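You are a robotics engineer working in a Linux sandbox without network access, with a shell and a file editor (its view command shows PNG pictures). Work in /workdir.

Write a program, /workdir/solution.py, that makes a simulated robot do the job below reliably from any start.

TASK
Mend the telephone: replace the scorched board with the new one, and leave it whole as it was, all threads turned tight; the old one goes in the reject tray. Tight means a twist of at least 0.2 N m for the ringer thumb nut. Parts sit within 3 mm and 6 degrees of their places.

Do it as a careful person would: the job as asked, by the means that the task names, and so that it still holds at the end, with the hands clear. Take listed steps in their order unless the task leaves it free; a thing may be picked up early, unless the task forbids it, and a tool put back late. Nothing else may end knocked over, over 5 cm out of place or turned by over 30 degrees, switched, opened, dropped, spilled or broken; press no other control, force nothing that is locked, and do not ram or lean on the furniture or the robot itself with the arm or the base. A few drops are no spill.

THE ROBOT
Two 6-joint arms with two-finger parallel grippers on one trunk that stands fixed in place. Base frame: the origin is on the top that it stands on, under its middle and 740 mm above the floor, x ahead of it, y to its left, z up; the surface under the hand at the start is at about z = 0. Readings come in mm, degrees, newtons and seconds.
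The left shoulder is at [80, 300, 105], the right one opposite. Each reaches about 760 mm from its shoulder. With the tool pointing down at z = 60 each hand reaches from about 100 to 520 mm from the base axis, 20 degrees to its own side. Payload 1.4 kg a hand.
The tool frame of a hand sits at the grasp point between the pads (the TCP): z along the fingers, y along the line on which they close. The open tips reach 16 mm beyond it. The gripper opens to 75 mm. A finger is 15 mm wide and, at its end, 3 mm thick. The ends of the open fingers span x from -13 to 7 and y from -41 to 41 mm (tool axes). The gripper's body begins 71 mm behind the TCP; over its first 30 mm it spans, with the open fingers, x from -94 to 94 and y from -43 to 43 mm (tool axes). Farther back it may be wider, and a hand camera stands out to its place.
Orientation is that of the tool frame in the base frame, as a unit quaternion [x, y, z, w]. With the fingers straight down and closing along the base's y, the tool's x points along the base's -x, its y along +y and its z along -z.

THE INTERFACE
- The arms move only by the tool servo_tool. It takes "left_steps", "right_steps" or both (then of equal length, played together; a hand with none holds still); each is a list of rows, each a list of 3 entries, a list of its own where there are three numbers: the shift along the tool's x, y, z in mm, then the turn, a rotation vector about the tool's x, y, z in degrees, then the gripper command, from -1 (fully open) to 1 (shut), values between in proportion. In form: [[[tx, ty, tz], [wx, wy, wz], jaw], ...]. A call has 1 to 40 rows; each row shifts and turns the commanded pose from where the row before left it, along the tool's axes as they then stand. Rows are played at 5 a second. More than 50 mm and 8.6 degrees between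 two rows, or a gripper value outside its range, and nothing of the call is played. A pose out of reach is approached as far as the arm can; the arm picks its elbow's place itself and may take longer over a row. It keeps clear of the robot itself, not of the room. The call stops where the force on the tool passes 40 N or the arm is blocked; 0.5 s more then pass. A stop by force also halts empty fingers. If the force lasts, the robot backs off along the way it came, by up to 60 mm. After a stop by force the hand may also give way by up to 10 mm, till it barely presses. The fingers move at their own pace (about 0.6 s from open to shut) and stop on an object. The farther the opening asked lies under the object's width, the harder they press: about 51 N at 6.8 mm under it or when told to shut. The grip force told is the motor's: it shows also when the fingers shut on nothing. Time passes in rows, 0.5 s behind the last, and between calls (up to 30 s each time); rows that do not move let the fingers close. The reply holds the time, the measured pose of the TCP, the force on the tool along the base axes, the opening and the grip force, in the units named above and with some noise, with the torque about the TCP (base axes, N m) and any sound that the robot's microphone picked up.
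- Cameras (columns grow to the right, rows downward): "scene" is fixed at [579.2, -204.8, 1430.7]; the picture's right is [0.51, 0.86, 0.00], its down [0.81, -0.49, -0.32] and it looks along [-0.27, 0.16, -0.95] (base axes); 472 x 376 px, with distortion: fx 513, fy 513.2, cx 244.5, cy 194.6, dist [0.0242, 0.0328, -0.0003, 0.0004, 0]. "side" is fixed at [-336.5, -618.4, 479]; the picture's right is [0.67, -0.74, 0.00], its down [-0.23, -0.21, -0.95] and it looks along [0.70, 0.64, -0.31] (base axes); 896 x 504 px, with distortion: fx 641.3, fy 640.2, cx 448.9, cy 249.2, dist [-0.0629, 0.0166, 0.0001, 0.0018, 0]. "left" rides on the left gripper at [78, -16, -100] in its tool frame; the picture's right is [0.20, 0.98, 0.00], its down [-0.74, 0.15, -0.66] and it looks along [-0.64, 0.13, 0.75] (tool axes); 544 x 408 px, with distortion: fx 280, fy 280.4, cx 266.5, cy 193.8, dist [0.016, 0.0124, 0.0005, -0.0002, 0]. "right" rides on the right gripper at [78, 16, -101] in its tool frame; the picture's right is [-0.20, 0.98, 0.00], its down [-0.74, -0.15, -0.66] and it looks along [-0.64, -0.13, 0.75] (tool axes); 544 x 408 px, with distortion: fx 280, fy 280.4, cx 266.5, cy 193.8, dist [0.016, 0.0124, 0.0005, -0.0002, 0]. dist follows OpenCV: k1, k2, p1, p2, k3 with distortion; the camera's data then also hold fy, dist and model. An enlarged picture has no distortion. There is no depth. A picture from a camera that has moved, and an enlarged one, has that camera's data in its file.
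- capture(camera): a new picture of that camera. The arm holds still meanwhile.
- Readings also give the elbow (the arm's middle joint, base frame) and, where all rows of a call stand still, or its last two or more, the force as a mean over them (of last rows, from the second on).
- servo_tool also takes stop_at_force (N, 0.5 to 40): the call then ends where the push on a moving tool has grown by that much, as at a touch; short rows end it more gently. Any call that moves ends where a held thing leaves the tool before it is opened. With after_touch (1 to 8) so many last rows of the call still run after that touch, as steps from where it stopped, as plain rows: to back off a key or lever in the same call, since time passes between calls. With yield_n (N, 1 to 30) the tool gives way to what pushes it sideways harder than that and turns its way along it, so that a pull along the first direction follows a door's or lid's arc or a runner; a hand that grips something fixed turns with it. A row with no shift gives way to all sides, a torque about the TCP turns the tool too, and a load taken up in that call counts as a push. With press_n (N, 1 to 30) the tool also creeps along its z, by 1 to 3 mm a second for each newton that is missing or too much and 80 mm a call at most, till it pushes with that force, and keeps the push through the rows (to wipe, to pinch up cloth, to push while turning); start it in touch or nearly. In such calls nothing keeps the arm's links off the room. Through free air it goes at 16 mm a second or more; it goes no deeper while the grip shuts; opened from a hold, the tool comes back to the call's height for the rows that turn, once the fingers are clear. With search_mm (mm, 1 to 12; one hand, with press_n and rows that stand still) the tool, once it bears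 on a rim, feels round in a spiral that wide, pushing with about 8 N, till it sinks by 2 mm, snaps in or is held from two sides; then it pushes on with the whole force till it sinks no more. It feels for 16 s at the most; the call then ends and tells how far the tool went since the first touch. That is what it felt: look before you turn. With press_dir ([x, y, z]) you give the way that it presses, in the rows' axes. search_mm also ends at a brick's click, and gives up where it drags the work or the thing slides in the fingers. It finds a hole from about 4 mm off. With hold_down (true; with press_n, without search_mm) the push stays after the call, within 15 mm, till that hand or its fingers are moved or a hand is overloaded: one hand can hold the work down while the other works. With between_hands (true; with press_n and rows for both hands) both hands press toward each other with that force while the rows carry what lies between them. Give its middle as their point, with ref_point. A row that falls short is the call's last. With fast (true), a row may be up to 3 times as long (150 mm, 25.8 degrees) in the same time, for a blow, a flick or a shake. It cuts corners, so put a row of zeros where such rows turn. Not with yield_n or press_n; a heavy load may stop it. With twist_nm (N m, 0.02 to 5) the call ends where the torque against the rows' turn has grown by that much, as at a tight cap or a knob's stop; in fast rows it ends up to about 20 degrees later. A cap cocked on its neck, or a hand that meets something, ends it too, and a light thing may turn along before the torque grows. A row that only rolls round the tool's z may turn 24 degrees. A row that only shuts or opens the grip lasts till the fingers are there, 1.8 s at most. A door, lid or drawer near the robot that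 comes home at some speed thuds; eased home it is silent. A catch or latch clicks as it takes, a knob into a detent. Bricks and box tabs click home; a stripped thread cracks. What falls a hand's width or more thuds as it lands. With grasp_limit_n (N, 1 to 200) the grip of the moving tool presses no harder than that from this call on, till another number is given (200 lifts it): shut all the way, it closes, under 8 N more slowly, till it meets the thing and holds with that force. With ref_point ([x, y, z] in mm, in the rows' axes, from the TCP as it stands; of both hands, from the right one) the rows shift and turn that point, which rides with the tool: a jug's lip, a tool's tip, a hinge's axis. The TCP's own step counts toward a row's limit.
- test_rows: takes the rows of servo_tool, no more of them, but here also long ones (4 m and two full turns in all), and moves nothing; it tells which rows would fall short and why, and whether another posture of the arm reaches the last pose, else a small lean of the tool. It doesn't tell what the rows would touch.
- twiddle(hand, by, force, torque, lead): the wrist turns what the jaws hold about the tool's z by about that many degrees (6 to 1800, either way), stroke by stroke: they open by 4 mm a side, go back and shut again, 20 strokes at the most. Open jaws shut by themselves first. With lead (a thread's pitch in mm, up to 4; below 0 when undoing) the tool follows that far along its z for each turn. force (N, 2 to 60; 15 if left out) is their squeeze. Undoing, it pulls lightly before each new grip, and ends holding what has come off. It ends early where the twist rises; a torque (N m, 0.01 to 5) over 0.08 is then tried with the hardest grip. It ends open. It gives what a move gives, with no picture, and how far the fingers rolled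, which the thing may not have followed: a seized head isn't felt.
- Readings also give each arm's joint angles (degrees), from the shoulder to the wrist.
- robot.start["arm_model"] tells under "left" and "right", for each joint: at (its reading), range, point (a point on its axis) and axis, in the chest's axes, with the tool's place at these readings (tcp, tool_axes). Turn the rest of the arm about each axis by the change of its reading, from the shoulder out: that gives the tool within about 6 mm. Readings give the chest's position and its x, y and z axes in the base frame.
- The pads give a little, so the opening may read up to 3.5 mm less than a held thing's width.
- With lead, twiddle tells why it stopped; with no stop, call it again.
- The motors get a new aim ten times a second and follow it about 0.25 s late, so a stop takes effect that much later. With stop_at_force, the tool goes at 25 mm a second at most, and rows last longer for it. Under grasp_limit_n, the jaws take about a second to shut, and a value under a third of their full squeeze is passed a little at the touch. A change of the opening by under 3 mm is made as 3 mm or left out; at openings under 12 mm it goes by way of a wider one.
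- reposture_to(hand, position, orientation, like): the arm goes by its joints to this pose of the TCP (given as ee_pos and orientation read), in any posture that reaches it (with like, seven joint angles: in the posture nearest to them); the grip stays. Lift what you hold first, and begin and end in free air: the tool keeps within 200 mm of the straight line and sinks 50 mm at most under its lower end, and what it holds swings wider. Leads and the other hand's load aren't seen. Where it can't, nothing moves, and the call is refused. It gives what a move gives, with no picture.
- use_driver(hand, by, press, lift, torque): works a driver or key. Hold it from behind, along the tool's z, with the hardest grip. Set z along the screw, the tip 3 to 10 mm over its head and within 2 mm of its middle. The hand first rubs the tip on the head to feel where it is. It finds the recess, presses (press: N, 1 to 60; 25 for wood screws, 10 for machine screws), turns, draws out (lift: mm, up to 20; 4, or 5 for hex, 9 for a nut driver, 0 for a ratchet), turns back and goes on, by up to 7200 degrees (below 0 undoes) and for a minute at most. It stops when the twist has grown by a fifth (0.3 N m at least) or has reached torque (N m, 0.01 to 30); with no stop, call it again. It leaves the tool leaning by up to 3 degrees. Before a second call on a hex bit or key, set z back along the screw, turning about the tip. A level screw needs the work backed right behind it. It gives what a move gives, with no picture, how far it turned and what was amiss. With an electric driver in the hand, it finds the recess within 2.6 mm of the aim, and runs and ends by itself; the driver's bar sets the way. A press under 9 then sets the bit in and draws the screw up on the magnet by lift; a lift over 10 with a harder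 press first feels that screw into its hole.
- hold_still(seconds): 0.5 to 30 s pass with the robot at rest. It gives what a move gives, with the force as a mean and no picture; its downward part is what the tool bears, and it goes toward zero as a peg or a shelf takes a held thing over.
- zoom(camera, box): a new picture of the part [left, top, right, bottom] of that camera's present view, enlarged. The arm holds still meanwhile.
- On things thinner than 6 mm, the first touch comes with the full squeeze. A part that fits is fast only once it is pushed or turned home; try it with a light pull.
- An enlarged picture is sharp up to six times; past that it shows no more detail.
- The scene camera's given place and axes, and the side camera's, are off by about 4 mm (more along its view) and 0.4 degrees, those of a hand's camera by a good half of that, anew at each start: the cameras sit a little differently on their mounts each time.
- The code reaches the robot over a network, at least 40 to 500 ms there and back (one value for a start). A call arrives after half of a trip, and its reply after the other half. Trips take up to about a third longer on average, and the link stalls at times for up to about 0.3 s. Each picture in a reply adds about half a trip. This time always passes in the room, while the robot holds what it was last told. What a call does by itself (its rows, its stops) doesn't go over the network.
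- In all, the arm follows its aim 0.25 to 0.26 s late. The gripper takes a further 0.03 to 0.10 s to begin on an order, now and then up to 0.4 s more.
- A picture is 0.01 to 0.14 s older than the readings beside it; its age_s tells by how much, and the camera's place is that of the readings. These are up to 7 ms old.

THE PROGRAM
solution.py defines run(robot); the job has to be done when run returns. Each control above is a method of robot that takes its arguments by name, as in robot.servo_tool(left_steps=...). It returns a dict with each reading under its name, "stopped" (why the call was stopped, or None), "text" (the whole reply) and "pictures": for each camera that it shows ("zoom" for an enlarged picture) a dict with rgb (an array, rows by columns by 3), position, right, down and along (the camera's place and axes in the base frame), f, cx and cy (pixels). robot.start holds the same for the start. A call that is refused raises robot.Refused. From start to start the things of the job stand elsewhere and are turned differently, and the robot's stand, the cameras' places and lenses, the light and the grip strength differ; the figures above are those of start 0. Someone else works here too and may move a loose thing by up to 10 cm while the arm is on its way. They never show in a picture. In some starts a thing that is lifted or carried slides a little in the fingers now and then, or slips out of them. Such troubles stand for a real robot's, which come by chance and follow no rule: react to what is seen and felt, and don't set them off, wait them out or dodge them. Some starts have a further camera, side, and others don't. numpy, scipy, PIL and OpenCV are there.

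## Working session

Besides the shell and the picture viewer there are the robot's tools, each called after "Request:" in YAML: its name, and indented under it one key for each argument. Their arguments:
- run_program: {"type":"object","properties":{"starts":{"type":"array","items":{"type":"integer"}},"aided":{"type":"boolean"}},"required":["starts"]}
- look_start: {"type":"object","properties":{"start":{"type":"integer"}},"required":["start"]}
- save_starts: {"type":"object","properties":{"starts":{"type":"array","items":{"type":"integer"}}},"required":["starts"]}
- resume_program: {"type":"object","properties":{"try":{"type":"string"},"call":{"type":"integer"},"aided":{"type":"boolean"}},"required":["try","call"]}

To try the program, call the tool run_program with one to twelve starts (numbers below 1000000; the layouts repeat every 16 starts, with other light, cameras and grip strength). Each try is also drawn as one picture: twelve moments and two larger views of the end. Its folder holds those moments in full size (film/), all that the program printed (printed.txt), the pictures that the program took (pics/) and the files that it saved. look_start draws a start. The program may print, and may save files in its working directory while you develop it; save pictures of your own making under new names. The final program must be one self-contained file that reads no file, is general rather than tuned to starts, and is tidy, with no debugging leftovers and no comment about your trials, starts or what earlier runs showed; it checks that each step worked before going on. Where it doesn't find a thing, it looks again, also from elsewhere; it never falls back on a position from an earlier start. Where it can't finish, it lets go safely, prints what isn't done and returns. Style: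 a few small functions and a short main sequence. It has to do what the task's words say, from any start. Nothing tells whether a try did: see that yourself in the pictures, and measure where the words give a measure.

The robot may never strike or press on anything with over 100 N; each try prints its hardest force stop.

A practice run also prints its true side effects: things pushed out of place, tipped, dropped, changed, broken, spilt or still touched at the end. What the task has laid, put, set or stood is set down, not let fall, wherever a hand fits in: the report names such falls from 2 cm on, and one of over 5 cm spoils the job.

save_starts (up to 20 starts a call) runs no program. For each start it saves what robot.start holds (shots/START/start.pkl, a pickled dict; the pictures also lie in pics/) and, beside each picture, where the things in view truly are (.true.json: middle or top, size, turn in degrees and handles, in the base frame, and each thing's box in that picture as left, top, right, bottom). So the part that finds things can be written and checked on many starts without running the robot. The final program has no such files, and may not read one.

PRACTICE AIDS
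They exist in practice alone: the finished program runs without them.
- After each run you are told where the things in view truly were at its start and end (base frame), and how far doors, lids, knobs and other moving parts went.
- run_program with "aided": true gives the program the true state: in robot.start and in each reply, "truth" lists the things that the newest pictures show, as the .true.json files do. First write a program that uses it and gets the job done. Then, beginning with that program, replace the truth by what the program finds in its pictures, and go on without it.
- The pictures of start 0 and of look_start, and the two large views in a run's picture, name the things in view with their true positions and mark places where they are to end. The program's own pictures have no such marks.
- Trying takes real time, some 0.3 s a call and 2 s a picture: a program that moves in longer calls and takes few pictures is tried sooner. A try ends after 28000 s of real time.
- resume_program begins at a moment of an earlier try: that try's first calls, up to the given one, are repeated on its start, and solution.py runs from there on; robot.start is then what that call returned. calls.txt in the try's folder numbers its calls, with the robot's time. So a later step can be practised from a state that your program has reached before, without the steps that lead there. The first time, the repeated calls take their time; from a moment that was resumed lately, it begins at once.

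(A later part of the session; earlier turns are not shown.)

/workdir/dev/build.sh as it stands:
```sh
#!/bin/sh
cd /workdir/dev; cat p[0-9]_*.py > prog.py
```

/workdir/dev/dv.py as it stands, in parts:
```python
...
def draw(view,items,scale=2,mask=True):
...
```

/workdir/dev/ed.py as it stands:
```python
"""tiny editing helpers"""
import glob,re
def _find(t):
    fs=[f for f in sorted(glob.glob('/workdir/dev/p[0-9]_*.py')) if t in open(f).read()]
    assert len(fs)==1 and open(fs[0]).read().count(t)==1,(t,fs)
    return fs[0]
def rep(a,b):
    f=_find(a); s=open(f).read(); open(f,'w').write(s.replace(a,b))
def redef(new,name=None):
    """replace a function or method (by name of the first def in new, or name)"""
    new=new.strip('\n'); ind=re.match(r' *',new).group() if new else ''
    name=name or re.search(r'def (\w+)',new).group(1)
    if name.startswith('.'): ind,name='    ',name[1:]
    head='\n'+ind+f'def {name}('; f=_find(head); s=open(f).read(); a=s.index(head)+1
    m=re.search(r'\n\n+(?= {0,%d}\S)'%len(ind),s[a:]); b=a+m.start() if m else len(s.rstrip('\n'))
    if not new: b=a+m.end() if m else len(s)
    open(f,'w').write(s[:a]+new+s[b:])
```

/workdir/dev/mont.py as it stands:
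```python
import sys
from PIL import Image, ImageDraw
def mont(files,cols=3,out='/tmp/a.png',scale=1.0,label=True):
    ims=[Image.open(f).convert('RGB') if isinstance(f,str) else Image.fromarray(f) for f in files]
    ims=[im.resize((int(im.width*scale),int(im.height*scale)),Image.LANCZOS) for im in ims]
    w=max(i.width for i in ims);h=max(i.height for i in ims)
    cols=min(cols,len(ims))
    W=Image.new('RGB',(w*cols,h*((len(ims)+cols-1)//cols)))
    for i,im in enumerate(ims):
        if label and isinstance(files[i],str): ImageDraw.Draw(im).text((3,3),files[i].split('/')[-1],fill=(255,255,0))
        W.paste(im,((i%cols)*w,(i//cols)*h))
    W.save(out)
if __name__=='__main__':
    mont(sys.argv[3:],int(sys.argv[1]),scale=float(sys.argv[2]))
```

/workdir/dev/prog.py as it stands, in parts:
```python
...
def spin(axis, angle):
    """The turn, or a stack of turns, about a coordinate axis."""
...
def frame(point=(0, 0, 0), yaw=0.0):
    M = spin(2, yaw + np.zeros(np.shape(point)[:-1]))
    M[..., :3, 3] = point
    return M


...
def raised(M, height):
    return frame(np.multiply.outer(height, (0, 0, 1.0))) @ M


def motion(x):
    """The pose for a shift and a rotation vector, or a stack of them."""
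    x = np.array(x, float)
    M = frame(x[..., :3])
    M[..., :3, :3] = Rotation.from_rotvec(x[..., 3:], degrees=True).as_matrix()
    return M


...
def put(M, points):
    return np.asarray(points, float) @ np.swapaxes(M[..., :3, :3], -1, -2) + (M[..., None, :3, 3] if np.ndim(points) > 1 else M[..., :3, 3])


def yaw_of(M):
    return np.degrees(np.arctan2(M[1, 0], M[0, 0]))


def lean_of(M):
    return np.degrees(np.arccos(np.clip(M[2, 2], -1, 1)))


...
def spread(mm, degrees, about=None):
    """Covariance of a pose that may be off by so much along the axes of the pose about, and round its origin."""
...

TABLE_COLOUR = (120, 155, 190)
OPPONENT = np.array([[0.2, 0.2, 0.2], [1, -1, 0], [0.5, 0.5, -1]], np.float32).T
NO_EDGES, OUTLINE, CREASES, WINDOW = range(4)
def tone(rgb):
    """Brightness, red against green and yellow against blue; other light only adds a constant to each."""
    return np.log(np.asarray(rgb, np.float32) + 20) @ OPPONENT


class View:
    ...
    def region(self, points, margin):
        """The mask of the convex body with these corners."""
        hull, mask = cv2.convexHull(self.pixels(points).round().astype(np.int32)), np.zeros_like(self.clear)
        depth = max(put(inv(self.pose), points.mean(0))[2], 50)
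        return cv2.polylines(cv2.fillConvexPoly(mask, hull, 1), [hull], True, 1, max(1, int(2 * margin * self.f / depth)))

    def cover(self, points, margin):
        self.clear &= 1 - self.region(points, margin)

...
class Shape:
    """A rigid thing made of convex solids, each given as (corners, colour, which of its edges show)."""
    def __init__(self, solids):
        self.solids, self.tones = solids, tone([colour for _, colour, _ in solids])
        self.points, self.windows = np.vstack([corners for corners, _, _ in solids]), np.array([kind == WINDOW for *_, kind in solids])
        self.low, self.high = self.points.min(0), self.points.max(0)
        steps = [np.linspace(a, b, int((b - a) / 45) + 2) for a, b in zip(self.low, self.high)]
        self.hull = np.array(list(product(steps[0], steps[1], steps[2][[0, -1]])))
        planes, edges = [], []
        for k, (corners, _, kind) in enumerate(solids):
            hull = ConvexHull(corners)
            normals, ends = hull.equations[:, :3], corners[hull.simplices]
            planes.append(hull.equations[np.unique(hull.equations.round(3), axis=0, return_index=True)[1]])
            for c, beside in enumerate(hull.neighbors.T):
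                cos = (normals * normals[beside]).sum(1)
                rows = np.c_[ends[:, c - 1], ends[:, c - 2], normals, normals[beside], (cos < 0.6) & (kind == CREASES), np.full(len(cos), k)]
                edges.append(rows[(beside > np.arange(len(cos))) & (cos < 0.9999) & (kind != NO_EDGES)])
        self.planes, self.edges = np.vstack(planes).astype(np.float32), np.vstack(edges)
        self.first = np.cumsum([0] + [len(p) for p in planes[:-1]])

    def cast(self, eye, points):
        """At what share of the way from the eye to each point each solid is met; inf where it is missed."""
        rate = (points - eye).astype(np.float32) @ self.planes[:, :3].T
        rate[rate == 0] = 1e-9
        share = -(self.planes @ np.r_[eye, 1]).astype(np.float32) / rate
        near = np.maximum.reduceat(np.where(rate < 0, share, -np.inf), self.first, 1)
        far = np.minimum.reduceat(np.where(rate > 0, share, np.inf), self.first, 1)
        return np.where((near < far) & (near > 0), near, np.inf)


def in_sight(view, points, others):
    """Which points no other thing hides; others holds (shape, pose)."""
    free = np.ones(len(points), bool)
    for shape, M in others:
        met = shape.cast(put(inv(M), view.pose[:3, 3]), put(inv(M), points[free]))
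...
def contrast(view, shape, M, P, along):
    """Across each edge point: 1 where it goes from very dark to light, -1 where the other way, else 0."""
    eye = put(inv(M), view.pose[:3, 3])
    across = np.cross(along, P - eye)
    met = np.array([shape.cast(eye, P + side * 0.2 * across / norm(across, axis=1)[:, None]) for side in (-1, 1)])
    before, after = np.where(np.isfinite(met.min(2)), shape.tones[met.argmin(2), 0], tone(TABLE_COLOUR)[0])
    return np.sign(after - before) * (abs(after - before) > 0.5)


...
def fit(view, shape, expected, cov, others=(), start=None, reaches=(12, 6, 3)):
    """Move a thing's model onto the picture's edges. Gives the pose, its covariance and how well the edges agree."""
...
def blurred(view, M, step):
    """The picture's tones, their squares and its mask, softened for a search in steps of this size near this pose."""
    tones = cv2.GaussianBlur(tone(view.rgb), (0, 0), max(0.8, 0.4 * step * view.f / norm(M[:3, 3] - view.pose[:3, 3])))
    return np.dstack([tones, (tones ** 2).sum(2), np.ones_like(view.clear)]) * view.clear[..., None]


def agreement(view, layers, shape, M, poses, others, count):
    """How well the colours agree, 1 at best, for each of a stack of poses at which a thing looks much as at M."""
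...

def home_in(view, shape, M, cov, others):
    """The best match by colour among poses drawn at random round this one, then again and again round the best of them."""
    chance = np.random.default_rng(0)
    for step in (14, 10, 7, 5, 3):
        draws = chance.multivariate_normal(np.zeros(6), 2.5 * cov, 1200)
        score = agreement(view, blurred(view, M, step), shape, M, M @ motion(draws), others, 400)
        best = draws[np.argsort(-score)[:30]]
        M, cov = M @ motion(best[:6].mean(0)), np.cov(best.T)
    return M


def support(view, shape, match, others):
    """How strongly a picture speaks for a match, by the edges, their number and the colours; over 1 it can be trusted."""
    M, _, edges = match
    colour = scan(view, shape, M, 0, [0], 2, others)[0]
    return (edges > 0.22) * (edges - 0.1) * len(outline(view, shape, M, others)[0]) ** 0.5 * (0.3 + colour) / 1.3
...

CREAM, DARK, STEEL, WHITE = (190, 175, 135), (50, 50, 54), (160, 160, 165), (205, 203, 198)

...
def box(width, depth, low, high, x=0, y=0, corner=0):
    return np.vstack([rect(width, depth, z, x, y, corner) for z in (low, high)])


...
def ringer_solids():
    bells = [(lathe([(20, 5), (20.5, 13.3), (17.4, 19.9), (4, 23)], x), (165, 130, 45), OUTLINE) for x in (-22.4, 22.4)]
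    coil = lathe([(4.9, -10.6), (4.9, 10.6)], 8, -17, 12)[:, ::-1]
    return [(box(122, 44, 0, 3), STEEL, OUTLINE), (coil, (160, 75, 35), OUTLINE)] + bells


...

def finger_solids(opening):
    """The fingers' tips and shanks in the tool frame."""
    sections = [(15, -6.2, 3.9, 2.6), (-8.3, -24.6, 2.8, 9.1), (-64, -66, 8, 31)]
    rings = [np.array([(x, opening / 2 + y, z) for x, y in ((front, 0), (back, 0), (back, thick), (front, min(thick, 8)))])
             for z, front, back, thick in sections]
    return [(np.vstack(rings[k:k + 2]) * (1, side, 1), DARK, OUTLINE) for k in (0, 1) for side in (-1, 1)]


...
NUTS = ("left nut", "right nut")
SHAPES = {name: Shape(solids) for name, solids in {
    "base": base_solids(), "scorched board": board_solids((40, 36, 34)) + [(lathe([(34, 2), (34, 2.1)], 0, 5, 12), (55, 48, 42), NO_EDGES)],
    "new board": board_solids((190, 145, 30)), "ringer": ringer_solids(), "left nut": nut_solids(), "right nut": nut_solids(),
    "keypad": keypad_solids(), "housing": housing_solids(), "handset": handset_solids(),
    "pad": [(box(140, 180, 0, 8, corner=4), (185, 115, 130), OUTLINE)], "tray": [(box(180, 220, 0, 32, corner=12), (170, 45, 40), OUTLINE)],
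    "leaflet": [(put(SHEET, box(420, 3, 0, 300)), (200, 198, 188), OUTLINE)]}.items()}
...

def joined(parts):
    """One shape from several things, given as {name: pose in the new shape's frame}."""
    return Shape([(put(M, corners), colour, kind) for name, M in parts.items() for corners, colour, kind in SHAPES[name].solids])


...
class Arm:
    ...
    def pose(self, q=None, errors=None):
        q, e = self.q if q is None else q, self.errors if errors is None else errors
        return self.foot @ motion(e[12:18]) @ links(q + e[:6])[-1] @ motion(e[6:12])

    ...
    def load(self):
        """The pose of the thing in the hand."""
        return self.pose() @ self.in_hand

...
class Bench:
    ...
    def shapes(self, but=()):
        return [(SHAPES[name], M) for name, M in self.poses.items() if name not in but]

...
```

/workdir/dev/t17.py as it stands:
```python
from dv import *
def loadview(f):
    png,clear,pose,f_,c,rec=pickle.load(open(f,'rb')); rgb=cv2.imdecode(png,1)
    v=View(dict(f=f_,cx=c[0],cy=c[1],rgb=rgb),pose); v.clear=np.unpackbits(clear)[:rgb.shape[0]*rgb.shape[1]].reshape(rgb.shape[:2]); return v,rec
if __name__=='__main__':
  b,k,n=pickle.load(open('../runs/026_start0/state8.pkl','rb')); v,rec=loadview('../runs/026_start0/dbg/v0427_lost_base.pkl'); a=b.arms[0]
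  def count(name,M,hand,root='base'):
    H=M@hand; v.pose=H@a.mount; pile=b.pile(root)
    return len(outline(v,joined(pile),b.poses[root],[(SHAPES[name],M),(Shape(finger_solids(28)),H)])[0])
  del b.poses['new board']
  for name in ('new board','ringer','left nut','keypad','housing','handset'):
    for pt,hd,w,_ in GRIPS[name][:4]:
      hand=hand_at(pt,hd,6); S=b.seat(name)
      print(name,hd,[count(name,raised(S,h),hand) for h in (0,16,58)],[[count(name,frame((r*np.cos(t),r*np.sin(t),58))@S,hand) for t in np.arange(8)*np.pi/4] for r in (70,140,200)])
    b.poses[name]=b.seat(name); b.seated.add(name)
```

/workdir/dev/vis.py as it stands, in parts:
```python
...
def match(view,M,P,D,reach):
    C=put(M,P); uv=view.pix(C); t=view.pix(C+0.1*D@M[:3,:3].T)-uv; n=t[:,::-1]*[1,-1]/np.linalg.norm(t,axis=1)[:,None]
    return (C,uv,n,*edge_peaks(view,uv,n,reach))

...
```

View /workdir/runs/037_start22/film.png

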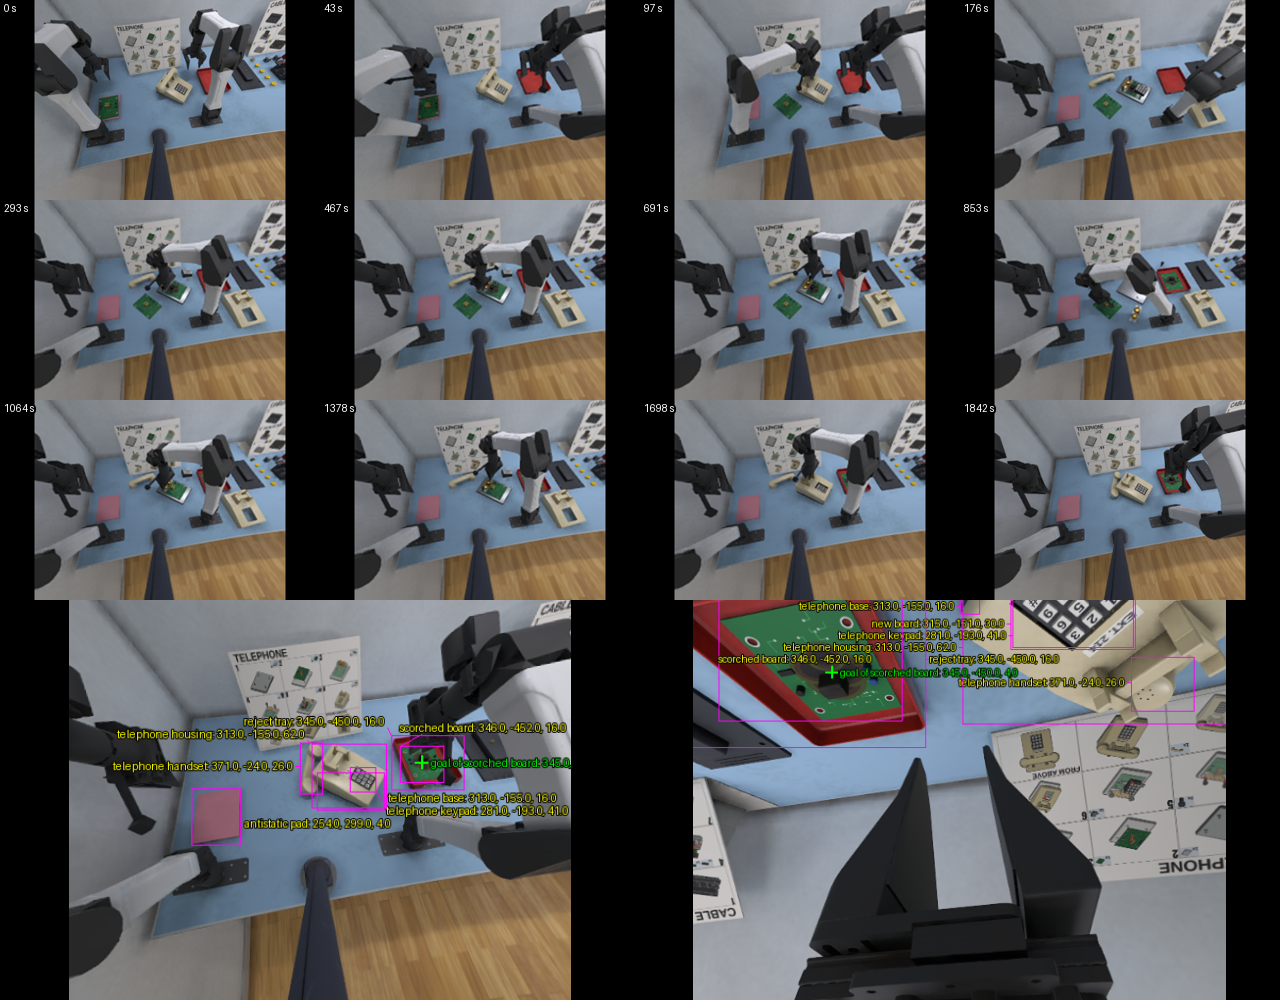

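```bash
cd /workdir/dev; cp -r /workdir/dev /workdir/dev_bak_ctx5 2>/dev/null; cat > e2.py <<'E'
from ed import *
rep('''        return np.where((near < far) & (near > 0), near, np.inf)
''','''        return np.where((near < far) & (near > 0), near, np.inf)

    def distance(self, points):
        """How far each point is from the nearest solid at least; below zero inside."""
        beyond = points.astype(np.float32) @ self.planes[:, :3].T + self.planes[:, 3]
        return np.maximum.reduceat(beyond, self.first, -1)[..., ~self.windows].min(-1)
''')
rep('''def home_in(view, shape, M, cov, others):
    """The best match by colour among poses drawn at random round this one, then again and again round the best of them."""
    chance = np.random.default_rng(0)
    for step in (14, 10, 7, 5, 3):
        draws = chance.multivariate_normal(np.zeros(6), 2.5 * cov, 1200)
        score = agreement(view, blurred(view, M, step), shape, M, M @ motion(draws), others, 400)
        best = draws[np.argsort(-score)[:30]]
        M, cov = M @ motion(best[:6].mean(0)), np.cov(best.T)
    return M
''','''def climb(rate, M, cov, steps):
    """The best-rated among poses drawn at random round this one, then again and again round the best of them."""
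    chance = np.random.default_rng(0)
    for step in steps:
        draws = chance.multivariate_normal(np.zeros(6), 2.5 * cov, 1200)
        best = draws[np.argsort(-rate(M, M @ motion(draws), step))[:30]]
        M, cov = M @ motion(best[:6].mean(0)), np.cov(best.T)
    return M


def home_in(view, shape, M, cov, others):
    return climb(lambda near, poses, step: agreement(view, blurred(view, near, step), shape, near, poses, others, 400), M, cov, (14, 10, 7, 5, 3))
''')
rep('''def support(view, shape, match, others):''','''def backdrop(view, things):
    """The tone and depth that each pixel would have if only these things, as (shape, pose), stood on the table."""
    eye, uv = view.pose[:3, 3], np.dstack(np.mgrid[:view.rgb.shape[0], :view.rgb.shape[1]][::-1])
    rays = put(view.pose, np.dstack([(uv - view.centre) / view.f, np.ones(uv.shape[:2])]))
    depth = nearest = -eye[2] / np.minimum(rays[..., 2] - eye[2], -0.01)
    tones = np.tile(tone(TABLE_COLOUR), depth.shape + (1,))
    for shape, M in things:
        for solid in shape.solids:
            inside, met = view.region(put(M, solid[0]), 0) > 0, np.full(depth.shape, np.inf)
            met[inside] = Shape([solid[:2] + (OUTLINE,)]).cast(put(inv(M), eye), put(inv(M), rays[inside]))[:, 0]
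            tones[met < nearest] = tone(solid[1])
            depth, nearest = depth if solid[2] == WINDOW else np.minimum(depth, met), np.minimum(nearest, met)
    return tones, depth


class Evidence:
    """For each pixel of a view, how much better each colour of a shape would explain it than the known things do."""

    def __init__(self, view, shape, known):
        def unlike(other):
            return np.minimum((((seen - other) * (2, 5, 5)) ** 2).sum(2), 1)

        expected, depth = backdrop(view, known)
        seen = cv2.GaussianBlur(tone(view.rgb), (0, 0), 0.8)
        seen -= np.median((seen - expected)[view.clear > 0], axis=0)
        new = cv2.erode(unlike(expected), np.ones((3, 3)))
        tones, self.layer = np.unique(shape.tones, axis=0, return_inverse=True)
        self.gains = np.vstack([(new - unlike(one)) * view.clear for one in tones]).astype(np.float32)
        self.view, self.shape, self.depth = view, shape, depth.astype(np.float32)

    def rate(self, M, poses, step):
        """The area in mm² that the shape explains at each of a stack of poses, in all of which it looks much as at M."""
        view, shape, seen = self.view, self.shape, inv(M) @ self.view.pose
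        across = np.arange(-0.5, 0.5, step / norm(shape.high - shape.low)) * norm(shape.high - shape.low)
        P = (shape.low + shape.high) / 2 + np.array(list(product(across, across))) @ seen[:3, :2].T
        met = shape.cast(seen[:3, 3], P)
        on = np.isfinite(met.min(1))
        P, layer = (seen[:3, 3] + (P[on] - seen[:3, 3]) * met[on].min(1)[:, None]), self.layer.ravel()[met[on].argmin(1)]
        lens = np.array([[view.f, 0, view.centre[0], 0], [0, view.f, view.centre[1], 0], [0, 0, 1, 0]]) @ inv(view.pose) @ poses
        u, v, depth = np.float32(lens.swapaxes(0, 1)) @ np.float32([*P.T, np.ones(len(P))])
        u, v = u / np.maximum(depth, 5), v / np.maximum(depth, 5)
        shown = depth < cv2.remap(self.depth, u, v, cv2.INTER_NEAREST) + 4
        return (cv2.remap(self.gains, u, v + np.float32(layer * len(self.depth)), cv2.INTER_NEAREST) * shown).sum(1) * step ** 2


def support(view, shape, match, others):''')
rep('''"tray": [(box(180, 220, 0, 32, corner=12), (170, 45, 40), OUTLINE)],''','''"tray": tray_solids(),''')
rep('''def finger_solids(opening):''','''def tray_solids():
    walls = [box(4, 196, 0, 31.9, x=87.9 * s) for s in (-1, 1)] + [box(156, 4, 0, 31.9, y=107.9 * s) for s in (-1, 1)]
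    return [(box(180, 220, 0, 32, corner=12), RED, WINDOW)] + [(corners, RED, NO_EDGES) for corners in walls + [box(179, 219, 0, 4, corner=12)]]


def finger_solids(opening):''')
rep('''CREAM, DARK, STEEL, WHITE = (190, 175, 135), (50, 50, 54), (160, 160, 165), (205, 203, 198)''','''CREAM, DARK, RED, STEEL, WHITE = (190, 175, 135), (50, 50, 54), (170, 45, 40), (160, 160, 165), (205, 203, 198)''')
rep('''        steps = [np.linspace''','''        steps = [np.linspace''')
E
python e2.py; sh build.sh; cat > t48.py <<'E'
from dv import *
from t17 import loadview
run,name,st=sys.argv[1:4]; b=pickle.load(open(f'../runs/{run}/stateT{st}.pkl','rb'))[0]; a=b.arms[0]
fs=sorted(glob.glob(f'../runs/{run}/dbg/*ident.pkl')); ims=[]
for f in [fs[int(i)] for i in sys.argv[4:]]:
    v,rec=loadview(f); H=v.pose@inv(a.mount); v.clear=v.lit.copy(); v.cover(put(H, box(70, 160, -90, -56, -55)), 2)
    known=b.shapes([name])+[(Shape(finger_solids(14)),H)]
    t=time.time(); e=Evidence(v,SHAPES[name],known); print(time.time()-t)
    g=e.gains.reshape(-1,*e.depth.shape).max(0)
    ims+=[v.rgb,np.uint8(np.dstack([g*127+128]*3))]
mont(ims,4,scale=0.6)
E
ls ../runs/037_start{16,22,27}/dbg/*ident.pkl | wc -l; ls ../runs/037_start27/dbg/*ident.pkl ../runs/037_start16/dbg/*ident.pkl| tail -5; python t48.py 037_start22 handset 907 0 1 2 3
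```

```text
34
../runs/037_start27/dbg/v0060_ident.pkl
../runs/037_start27/dbg/v0062_ident.pkl
../runs/037_start27/dbg/v0064_ident.pkl
../runs/037_start27/dbg/v0068_ident.pkl
../runs/037_start27/dbg/v0141_ident.pkl
0.15720629692077637
0.15935921669006348
0.14478325843811035
0.11902618408203125
```

View /tmp/a.png

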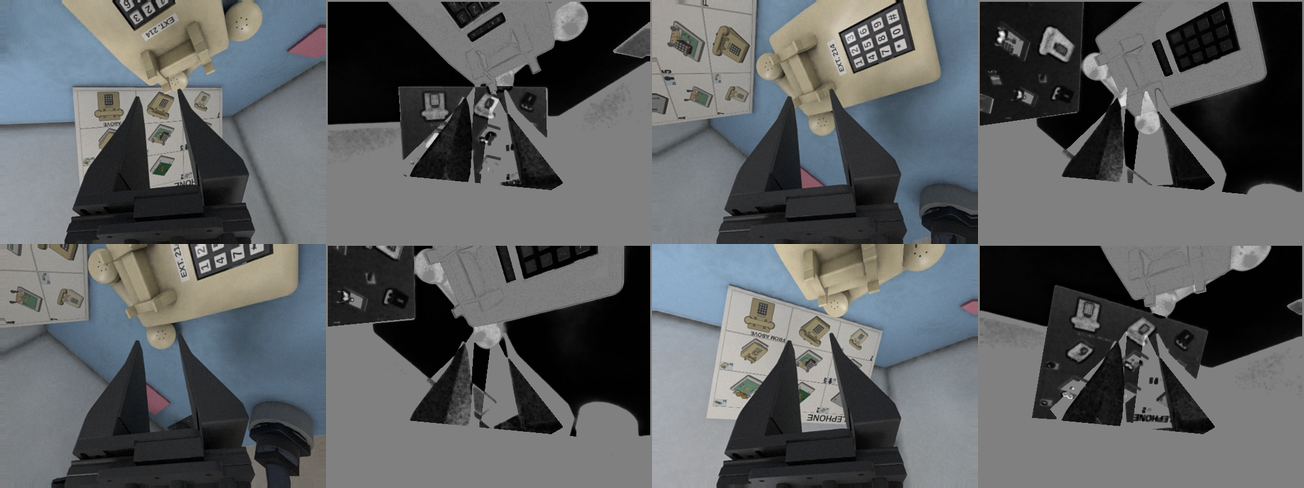

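```bash
cd /workdir/dev; cat > e3.py <<'E'
from ed import *
rep('self.view, self.shape, self.depth = view, shape, depth.astype(np.float32)','self.view, self.shape, self.known, self.depth = view, shape, known, depth.astype(np.float32)')
rep('''def joined(parts):''','''# The turns, as (axis, angle), from upright into the other ways in which a thing can lie.
TOPPLED = {"handset": [(0, 95), (0, -95), (0, 140), (0, -140), (0, 180)], "ringer": [(0, 90), (0, -90), (0, 160), (0, -160)],
           "keypad": [(0, 90), (0, -90), (0, 168), (1, 60), (1, -60)], **dict.fromkeys(NUTS, [(1, 78), (1, 180)])}


def grounded(name, M, floor=0):
    """A pose raised or lowered till the thing touches a level floor."""
    return raised(M, floor - put(M, SHAPES[name].points)[:, 2].min())


def rests(name):
    return [grounded(name, spin(*turn)) for turn in [(0, 0), *TOPPLED.get(name, ())]]


def joined(parts):''')
redef('''
def identify(bench, name, evidence, near, radius):
    """Search several views for a thing that may lie anyhow round a point. Gives how sure the match is, and its pose."""
    def rate(M, poses, step):
        return sum(one.rate(M, poses, step * size / 60) for one in evidence)

    shape, ways, found = SHAPES[name], rests(name), []
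    size, middle = min(np.prod(shape.high - shape.low) ** (1 / 3), 90), (shape.low + shape.high) / 2
    across, up = np.arange(-radius, radius, size / 5), np.arange(0, 90, size / 4)
    shifts = np.stack(np.meshgrid(across, across, up), -1).reshape(-1, 3)
    shifts = frame(shifts[norm(shifts[:, :2], axis=1) < radius])
    for way, yaw in product(ways, range(0, 360, 20)):
        M = spin(2, yaw) @ way
        M = frame((near - put(M, middle)) * (1, 1, 0)) @ M
        score = rate(M, shifts @ M, 9)
        found.append((score.max(), shifts[score.argmax()] @ M))
    matches = []
    for _, M in sorted(found, key=lambda match: -match[0])[:10]:
        M, cov, edges = climb(rate, M, spread(size / 8, 12, frame(middle)), (7, 6, 5, 4, 3, 3)), spread(3, 4, frame(middle)), []
        for one in evidence:
            M, cov, _ = fit(one.view, shape, M, cov, one.known, reaches=(6, 4, 3))
        for one in evidence:
            edges.append(fit(one.view, shape, M, cov, one.known, reaches=(3,))[2])
        matches.append((rate(M, M[None], 3)[0] / size ** 2 / len(evidence), M, edges))
    return matches
''')
E
python e3.py; sh build.sh; cat > t49.py <<'E'
from dv import *
from t17 import loadview
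run,name,st=sys.argv[1:4]; b=pickle.load(open(f'../runs/{run}/stateT{st}.pkl','rb'))[0]; a=b.arms[0]
fs=sorted(glob.glob(f'../runs/{run}/dbg/*ident.pkl')); ims=[]; ev=[]
for f in [fs[int(i)] for i in sys.argv[5:]]:
    v,rec=loadview(f); H=v.pose@inv(a.mount); v.clear=v.lit.copy(); v.cover(put(H, box(70, 160, -90, -56, -55)), 2)
    ev.append(Evidence(v,SHAPES[name],b.shapes([name])+[(Shape(finger_solids(float(sys.argv[4]))),H)]))
t=time.time(); ms=identify(b,name,ev,a.load()[:3,3],130); print(time.time()-t, a.load()[:3,3])
ms.sort(key=lambda m:-m[0])
for s,M,e in ms: print(round(s,2),M[:3,3],round(yaw_of(M)),round(lean_of(M)),np.array(e))
mont([draw(e.view,[(SHAPES[name],ms[0][1])]+e.known[-1:],1,False) for e in ev],2,scale=1)
E
python t49.py 037_start22 handset 907 34 0 1 2 3
```

```text
2.031442880630493 [452.8   -8.06 143.71]
0.15 [371.85 -38.57  46.2 ] 166 142 [0.38 0.47 0.43 0.33]
0.12 [372.1  -42.96  30.54] 158 128 [0.13 0.09 0.1  0.07]
0.11 [373.53 -47.85  15.24] -21 96 [0.14 0.13 0.1  0.16]
0.11 [345.36 -43.1   48.69] -48 124 [0.2  0.17 0.07 0.1 ]
0.09 [371.73 -31.94  17.73] -15 42 [0.03 0.04 0.08 0.03]
0.08 [377.72 -46.66  21.4 ] 161 128 [0.11 0.04 0.04 0.07]
0.08 [373.41 -54.73   9.16] 159 25 [0.2  0.1  0.11 0.1 ]
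0.07 [362.31 -67.72  32.81] -16 95 [0.17 0.06 0.04 0.07]
-0.01 [354.66 -41.4   21.06] 141 69 [0.12 0.1  0.07 0.06]
-0.22 [367.94 -43.33  30.5 ] -23 46 [0.16 0.11 0.13 0.08]
```

View /tmp/a.png

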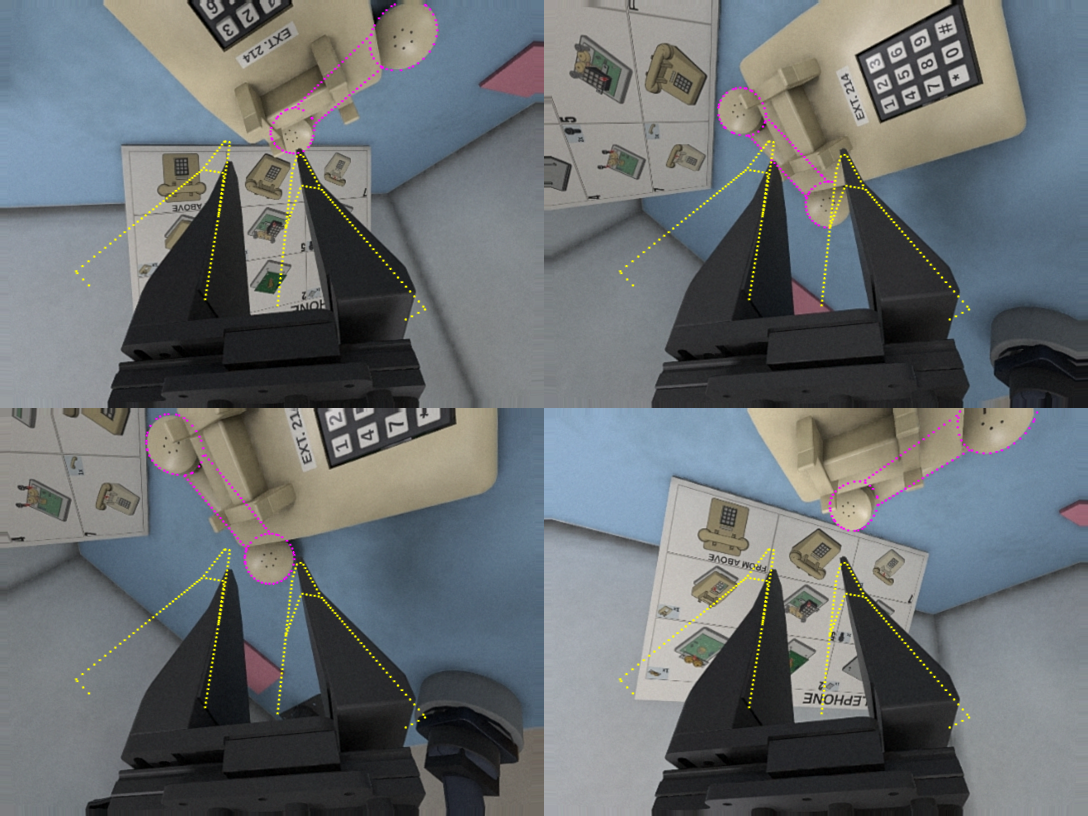

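```bash
cd /workdir/dev; ls ../runs/037_start16/dbg/*ident.pkl; python t49.py 037_start27 keypad 133 14 -1 | head -5; cp /tmp/a.png /tmp/b.png; python t49.py 037_start16 ringer 358 14 -1 | head -5; cp /tmp/a.png /tmp/c.png; python mont.py 2 1 /tmp/b.png /tmp/c.png
```

```text
../runs/037_start16/dbg/v0366_ident.pkl
0.4967796802520752 [300.14 212.8  102.47]
0.14 [289.48 199.27  57.34] -12 156 [0.07]
0.14 [278.97 200.34  48.99] 23 150 [0.11]
0.13 [282.18 216.99  59.22] -121 119 [0.09]
0.11 [273.72 190.83  62.59] -114 105 [0.27]
0.5193922519683838 [341.34  72.3   39.79]
0.31 [281.42 210.42  60.82] -172 94 [0.08]
0.18 [271.96 214.88  66.16] 4 95 [0.06]
0.15 [283.29 199.53  63.1 ] 172 98 [0.13]
0.13 [283.99 216.83  42.58] -8 85 [0.19]
```

View /tmp/a.png

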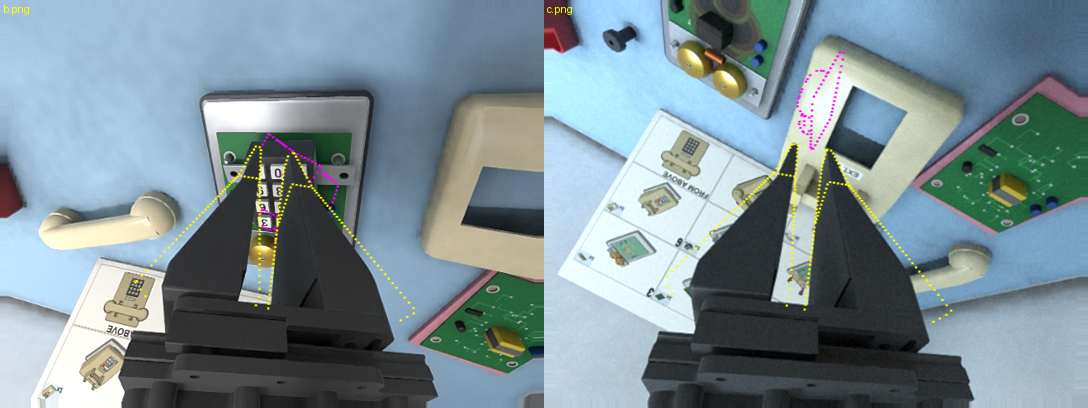

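```bash
cd /workdir/dev; cat > t50.py <<'E'
from dv import *
from t17 import loadview
from collections import defaultdict
import random; random.seed(0)
S=defaultdict(list)
for run in sorted(glob.glob('../runs/037_start*')):
    fs=[f for f in glob.glob(run+'/dbg/*.pkl') if not any(k in f for k in('held','lost','ident'))]; random.shuffle(fs)
    for f in fs[:22]:
        v,rec=loadview(f); P=dict(rec['poses']); P.update({n:rec['found']@o for n,o in rec['pile'].items()})
        things=[(SHAPES[n],M) for n,M in P.items()]+[(Shape(finger_solids(rec['opening']+4)),rec['hand'])]+([(SHAPES[rec['held']],rec['hand']@rec['in_hand'])] if rec['held'] else [])
        ex,d=backdrop(v,things); seen=cv2.GaussianBlur(tone(v.rgb),(0,0),.8); ok=(v.clear>0)&(d<450)
        if ok.sum()<1000: continue
        off=np.median((seen-ex)[ok],axis=0); seen-=off; S['off'].append(np.r_[off,0,0,0])
        for c in {tuple(s[1]) for sh in SHAPES.values() for s in sh.solids}|{TABLE_COLOUR}:
            m=cv2.erode((ok&(abs(ex-tone(c)).sum(2)<1e-5)).astype(np.uint8),np.ones((3,3)))>0
            if m.sum()>60: x=seen[m]-tone(c); med=np.median(x,0); S[c].append(np.r_[med,np.median(abs(x-med),0)*1.5])
for c,x in S.items():
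    x=np.array(x); m=np.median(x,0)
    better=np.exp((tone(c)+m[:3])@inv(OPPONENT))-20 if c!='off' else m[:3]
    print(c,len(x),'bias',m[:3],'between',np.median(abs(x-m),0)[:3]*1.5,'within',m[3:],'->',better.round())
E
python t50.py
```

```text
off 237 bias [-0.11  0.01  0.02] between [0.07 0.04 0.05] within [0. 0. 0.] -> [-0.  0.  0.]
(50, 50, 54) 237 bias [-0.01 -0.06 -0.01] between [0.04 0.04 0.03] within [0.07 0.03 0.04] -> [46. 50. 53.]
(10, 10, 10) 16 bias [-0.04 -0.02 -0.05] between [0.12 0.02 0.03] within [0.06 0.02 0.02] -> [8. 8. 9.]
(165, 130, 45) 154 bias [-0.08 -0.08 -0.3 ] between [0.07 0.03 0.07] within [0.14 0.03 0.07] -> [120. 103.  49.]
(200, 198, 188) 161 bias [-0.02 -0.01 -0.03] between [0.03 0.02 0.04] within [0.08 0.01 0.01] -> [190. 190. 186.]
(160, 160, 165) 174 bias [-0.1  -0.05 -0.02] between [0.06 0.02 0.04] within [0.11 0.01 0.02] -> [128. 136. 139.]
(55, 48, 42) 83 bias [-0.01 -0.1  -0.07] between [0.13 0.03 0.07] within [0.08 0.06 0.1 ] -> [48. 48. 44.]
(170, 45, 40) 94 bias [-0.06 -0.5  -0.39] between [0.11 0.18 0.14] within [0.11 0.2  0.15] -> [98. 46. 50.]
(45, 110, 55) 178 bias [ 0.05  0.12 -0.16] between [0.09 0.08 0.03] within [0.06 0.05 0.01] -> [ 51. 107.  71.]
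(40, 36, 34) 85 bias [ 0.01 -0.07 -0.05] between [0.16 0.04 0.03] within [0.11 0.03 0.02] -> [38. 38. 36.]
(120, 155, 190) 237 bias [0.02 0.03 0.06] between [0.03 0.03 0.05] within [0.08 0.01 0.01] -> [130. 163. 189.]
(160, 75, 35) 123 bias [-0.1  -0.13 -0.18] between [0.07 0.04 0.06] within [0.17 0.03 0.06] -> [114.  61.  32.]
(190, 175, 135) 180 bias [-0.08 -0.06 -0.12] between [0.08 0.05 0.05] within [0.16 0.01 0.03] -> [152. 150. 129.]
(75, 80, 90) 90 bias [-0.2  -0.02  0.06] between [0.17 0.09 0.09] within [0.14 0.03 0.04] -> [49. 54. 56.]
(205, 203, 198) 183 bias [-0.13 -0.05 -0.03] between [0.1  0.07 0.04] within [0.14 0.02 0.01] -> [156. 163. 161.]
(30, 55, 120) 130 bias [-0.18  0.08  0.29] between [0.2  0.06 0.06] within [0.25 0.11 0.07] -> [22. 39. 65.]
(185, 115, 130) 91 bias [ 0.01 -0.11 -0.07] between [0.05 0.04 0.04] within [0.03 0.01 0.01] -> [174. 122. 141.]
(190, 145, 30) 93 bias [-0.16 -0.21 -0.75] between [0.22 0.05 0.19] within [0.12 0.09 0.46] -> [92. 88. 43.]
```

```bash
cd /workdir/dev; cat ts.py | head -40; cat t41.py; cp prog.py /tmp/prog_old.py; cat > e4.py <<'E'
from ed import *
rep('CREAM, DARK, RED, STEEL, WHITE = (190, 175, 135), (50, 50, 54), (170, 45, 40), (160, 160, 165), (205, 203, 198)','CREAM, DARK, RED, STEEL, WHITE = (168, 160, 132), (46, 50, 53), (150, 45, 45), (138, 144, 147), (175, 179, 176)')
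rep('TABLE_COLOUR = (120, 155, 190)','TABLE_COLOUR = (128, 162, 190)')
rep('(165, 130, 45), OUTLINE','(130, 108, 50), OUTLINE')
rep('(160, 75, 35)','(120, 63, 33)')
rep('(45, 110, 55)','(51, 107, 70)')
rep('(30, 55, 120)','(25, 45, 85)')
rep('(185, 115, 130)','(176, 120, 139)')
rep('(190, 145, 30)','(130, 110, 40)')
rep('(200, 198, 188)','(192, 191, 185)')
rep('(75, 80, 90)','(60, 66, 72)')
rep('abs(after - before) > 0.5)','abs(after - before) > 0.44)')
E
python e4.py; sh build.sh; python t49.py 037_start22 handset 907 14 0 1 2 3 | head -4; python t49.py 037_start16 ringer 358 14 -1 | head -5
```

```text
import sys; sys.path.insert(0,'/workdir/dev')
from dv import *
class Fake:
    def __init__(s,i): s.start,s.T=start(i); s.d=pickle.load(open(glob.glob(f'/workdir/runs/01[78]_start{i}/survey.pkl')[0],'rb')); s.k=-1
    def capture(s,camera): s.k+=1; return {'pictures':{'scene':s.d['scene'][s.k][0]}}
def bench_of(i):
    r=Fake(i); b=Bench(r)
    for a in b.arms:
        def follow(path,*x,a=a,**k): a.q=a.goal=np.array(path[-1],float)
        a.follow=follow
    keep=prog.map_bench
    def mb(bench,view,reach): b.view=view; keep(bench,view,reach)
    prog.map_bench=mb; survey(b); prog.map_bench=keep
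    for a in b.arms: del a.follow
    return b,r.T
if __name__=='__main__':
  ims=[];maps=[]
  for i in range(16):
    t=time.time(); b,T=bench_of(i)
    print('\n',i,round(time.time()-t,1),*[(n,change(T[n],b.poses[n])[[0,1,5]].round().tolist()) for n in ('base','new board','tray','leaflet') if n in T],b.walls,T['tray'][:2,3]+(385,870))
    ims.append(draw(b.view,b.shapes(),1)); maps.append((b.table[::-1,::-1,None]*np.array([255,255,255])).astype(np.uint8).repeat(2,0).repeat(2,1))
    b.robot=None
    for a in b.arms: a.robot=None
    pickle.dump((b,T),open(f'/workdir/dev/bench{i}.pkl','wb'))
  mont(ims,4); mont(maps,4,out='/tmp/b.png')
from t17 import *
import re
# first looks of untrained arms: perturb by the untrained covariance, count ok/lost/wrong
rng=np.random.default_rng(0); cases=[]
for d in sorted(glob.glob('../runs/034_start*')):
    L=open(d+'/log.txt').read().split('\n')
    for i,l in enumerate(L):
        if ' fingers ' in l and 'PRINT' not in l:
            for m in L[i+1:i+4]:
                if ' look ' in m and float(re.search(r'\[([\d.]+)\]',m).group(1))>0.4: cases.append((glob.glob(f'{d}/dbg/v{int(m.split()[0]):04d}_*.pkl')[0],l.split()[3]))
b,_,_=pickle.load(open('../runs/034_start10/state0.pkl','rb'))
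def setup(f,side):
    v,rec=loadview(f); pile=rec['pile']; shape=joined(pile)
    others=[(SHAPES[n],M) for n,M in rec['poses'].items() if n not in pile and n not in('tray','pad')]+[(Shape(finger_solids(rec['opening'])),rec['hand'])]
    a=copy(b.arms[side=='right']); a.doubt=a.doubt.copy(); a.errors=np.zeros(21); a.q=a.posture(rec['hand']); T=rec['found']
    a.watch(rec['root'],level(T,0),(3,3,1.2)); E,cov,J=a.expect()
    return v,shape,others,T,cov
if __name__=='__main__':
  st={}; t=time.time(); cases=cases[int(sys.argv[1])::2]
  for f,side in cases:
    v,shape,others,T,cov=setup(f,side)
    if np.isnan(cov).any(): continue
    for s in (1,1.6):
        E=T@motion(s*rng.multivariate_normal(np.zeros(6),cov))
        M=recognise(v,shape,E,cov,others)
        k='lost' if M is None else 'ok' if norm((M-T)[:3,3])<8 else 'WRONG'
        st.setdefault((f.split('_')[-1][:-4],s),[]).append(k)
  for k,v in sorted(st.items()): print(k,[v.count(x) for x in('ok','lost','WRONG')])
  print((time.time()-t)/len(cases)/2, np.sqrt(np.diag(cov)))
1.9603824615478516 [452.8   -8.06 143.71]
0.45 [372.84 -31.41  40.79] -24 155 [0.36 0.09 0.14 0.11]
0.43 [382.61  -2.6   35.71] 163 157 [0.15 0.15 0.1  0.13]
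0.4 [376.65 -20.38  20.22] -21 47 [0.2  0.11 0.12 0.08]
0.6653096675872803 [341.34  72.3   39.79]
0.45 [321.27  80.6   24.46] -84 35 [0.26]
0.4 [315.04  83.64  29.76] -81 39 [0.27]
0.39 [320.86  78.83  22.88] -83 39 [0.24]
0.38 [320.75  79.91  22.97] -84 39 [0.3]
```

```bash
cd /workdir/dev; cat > t49.py <<'E'
from dv import *
from t17 import loadview
run,name,st=sys.argv[1:4]; b=pickle.load(open(f'../runs/{run}/stateT{st}.pkl','rb'))[0]; a=b.arms[0]; a2=b.arms[int(sys.argv[4])]
fs=sorted(glob.glob(f'../runs/{run}/dbg/*ident.pkl')); ims=[]; ev=[]
for f in [fs[int(i)] for i in sys.argv[5:]]:
    v,rec=loadview(f); H=v.pose@inv(a2.mount); v.clear=v.lit.copy(); v.cover(put(H, box(70, 160, -90, -56, -55)), 2)
    ev.append(Evidence(v,SHAPES[name],b.shapes([name])+[(Shape(finger_solids(14 if a2 is a else 35)),H)]))
t=time.time(); ms=identify(b,name,ev,a.load()[:3,3],130); print(time.time()-t, a.load()[:3,3])
ms.sort(key=lambda m:-m[0])
for s,M,e in ms: print(round(s,2),M[:3,3],round(yaw_of(M)),round(lean_of(M)),np.array(e))
G=lambda e:np.uint8(np.dstack([e.gains.reshape(-1,*e.depth.shape).max(0)*127+128]*3))
mont([draw(e.view,[(SHAPES[name],ms[0][1])]+e.known[-1:],1,False) for e in ev]+[G(e) for e in ev],len(ev),scale=0.6)
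E
python t49.py 037_start22 handset 907 1 0 1 2 3 | head -11
```

```text
2.1484367847442627 [452.8   -8.06 143.71]
0.58 [373.91 -31.89  32.84] -18 136 [0.12 0.29 0.24 0.19]
0.46 [362.08 -40.65  31.23] -23 121 [0.16 0.18 0.14 0.15]
0.46 [380.06 -35.74  18.07] -11 119 [0.06 0.13 0.06 0.14]
0.42 [373.35 -40.6   16.8 ] 166 109 [0.1  0.18 0.12 0.1 ]
0.42 [372.49 -18.85  41.23] 149 114 [0.14 0.17 0.13 0.07]
0.4 [372.69 -25.57  -5.35] 156 9 [0.12 0.14 0.14 0.18]
0.38 [351.01 -57.05  39.64] -22 109 [0.09 0.14 0.12 0.18]
0.34 [377.29 -46.34   5.55] -18 7 [0.13 0.11 0.12 0.18]
0.3 [365.92 -48.79   5.46] 147 20 [0.15 0.05 0.05 0.06]
0.3 [365.19 -60.29  15.04] 159 45 [0.14 0.08 0.04 0.08]
```

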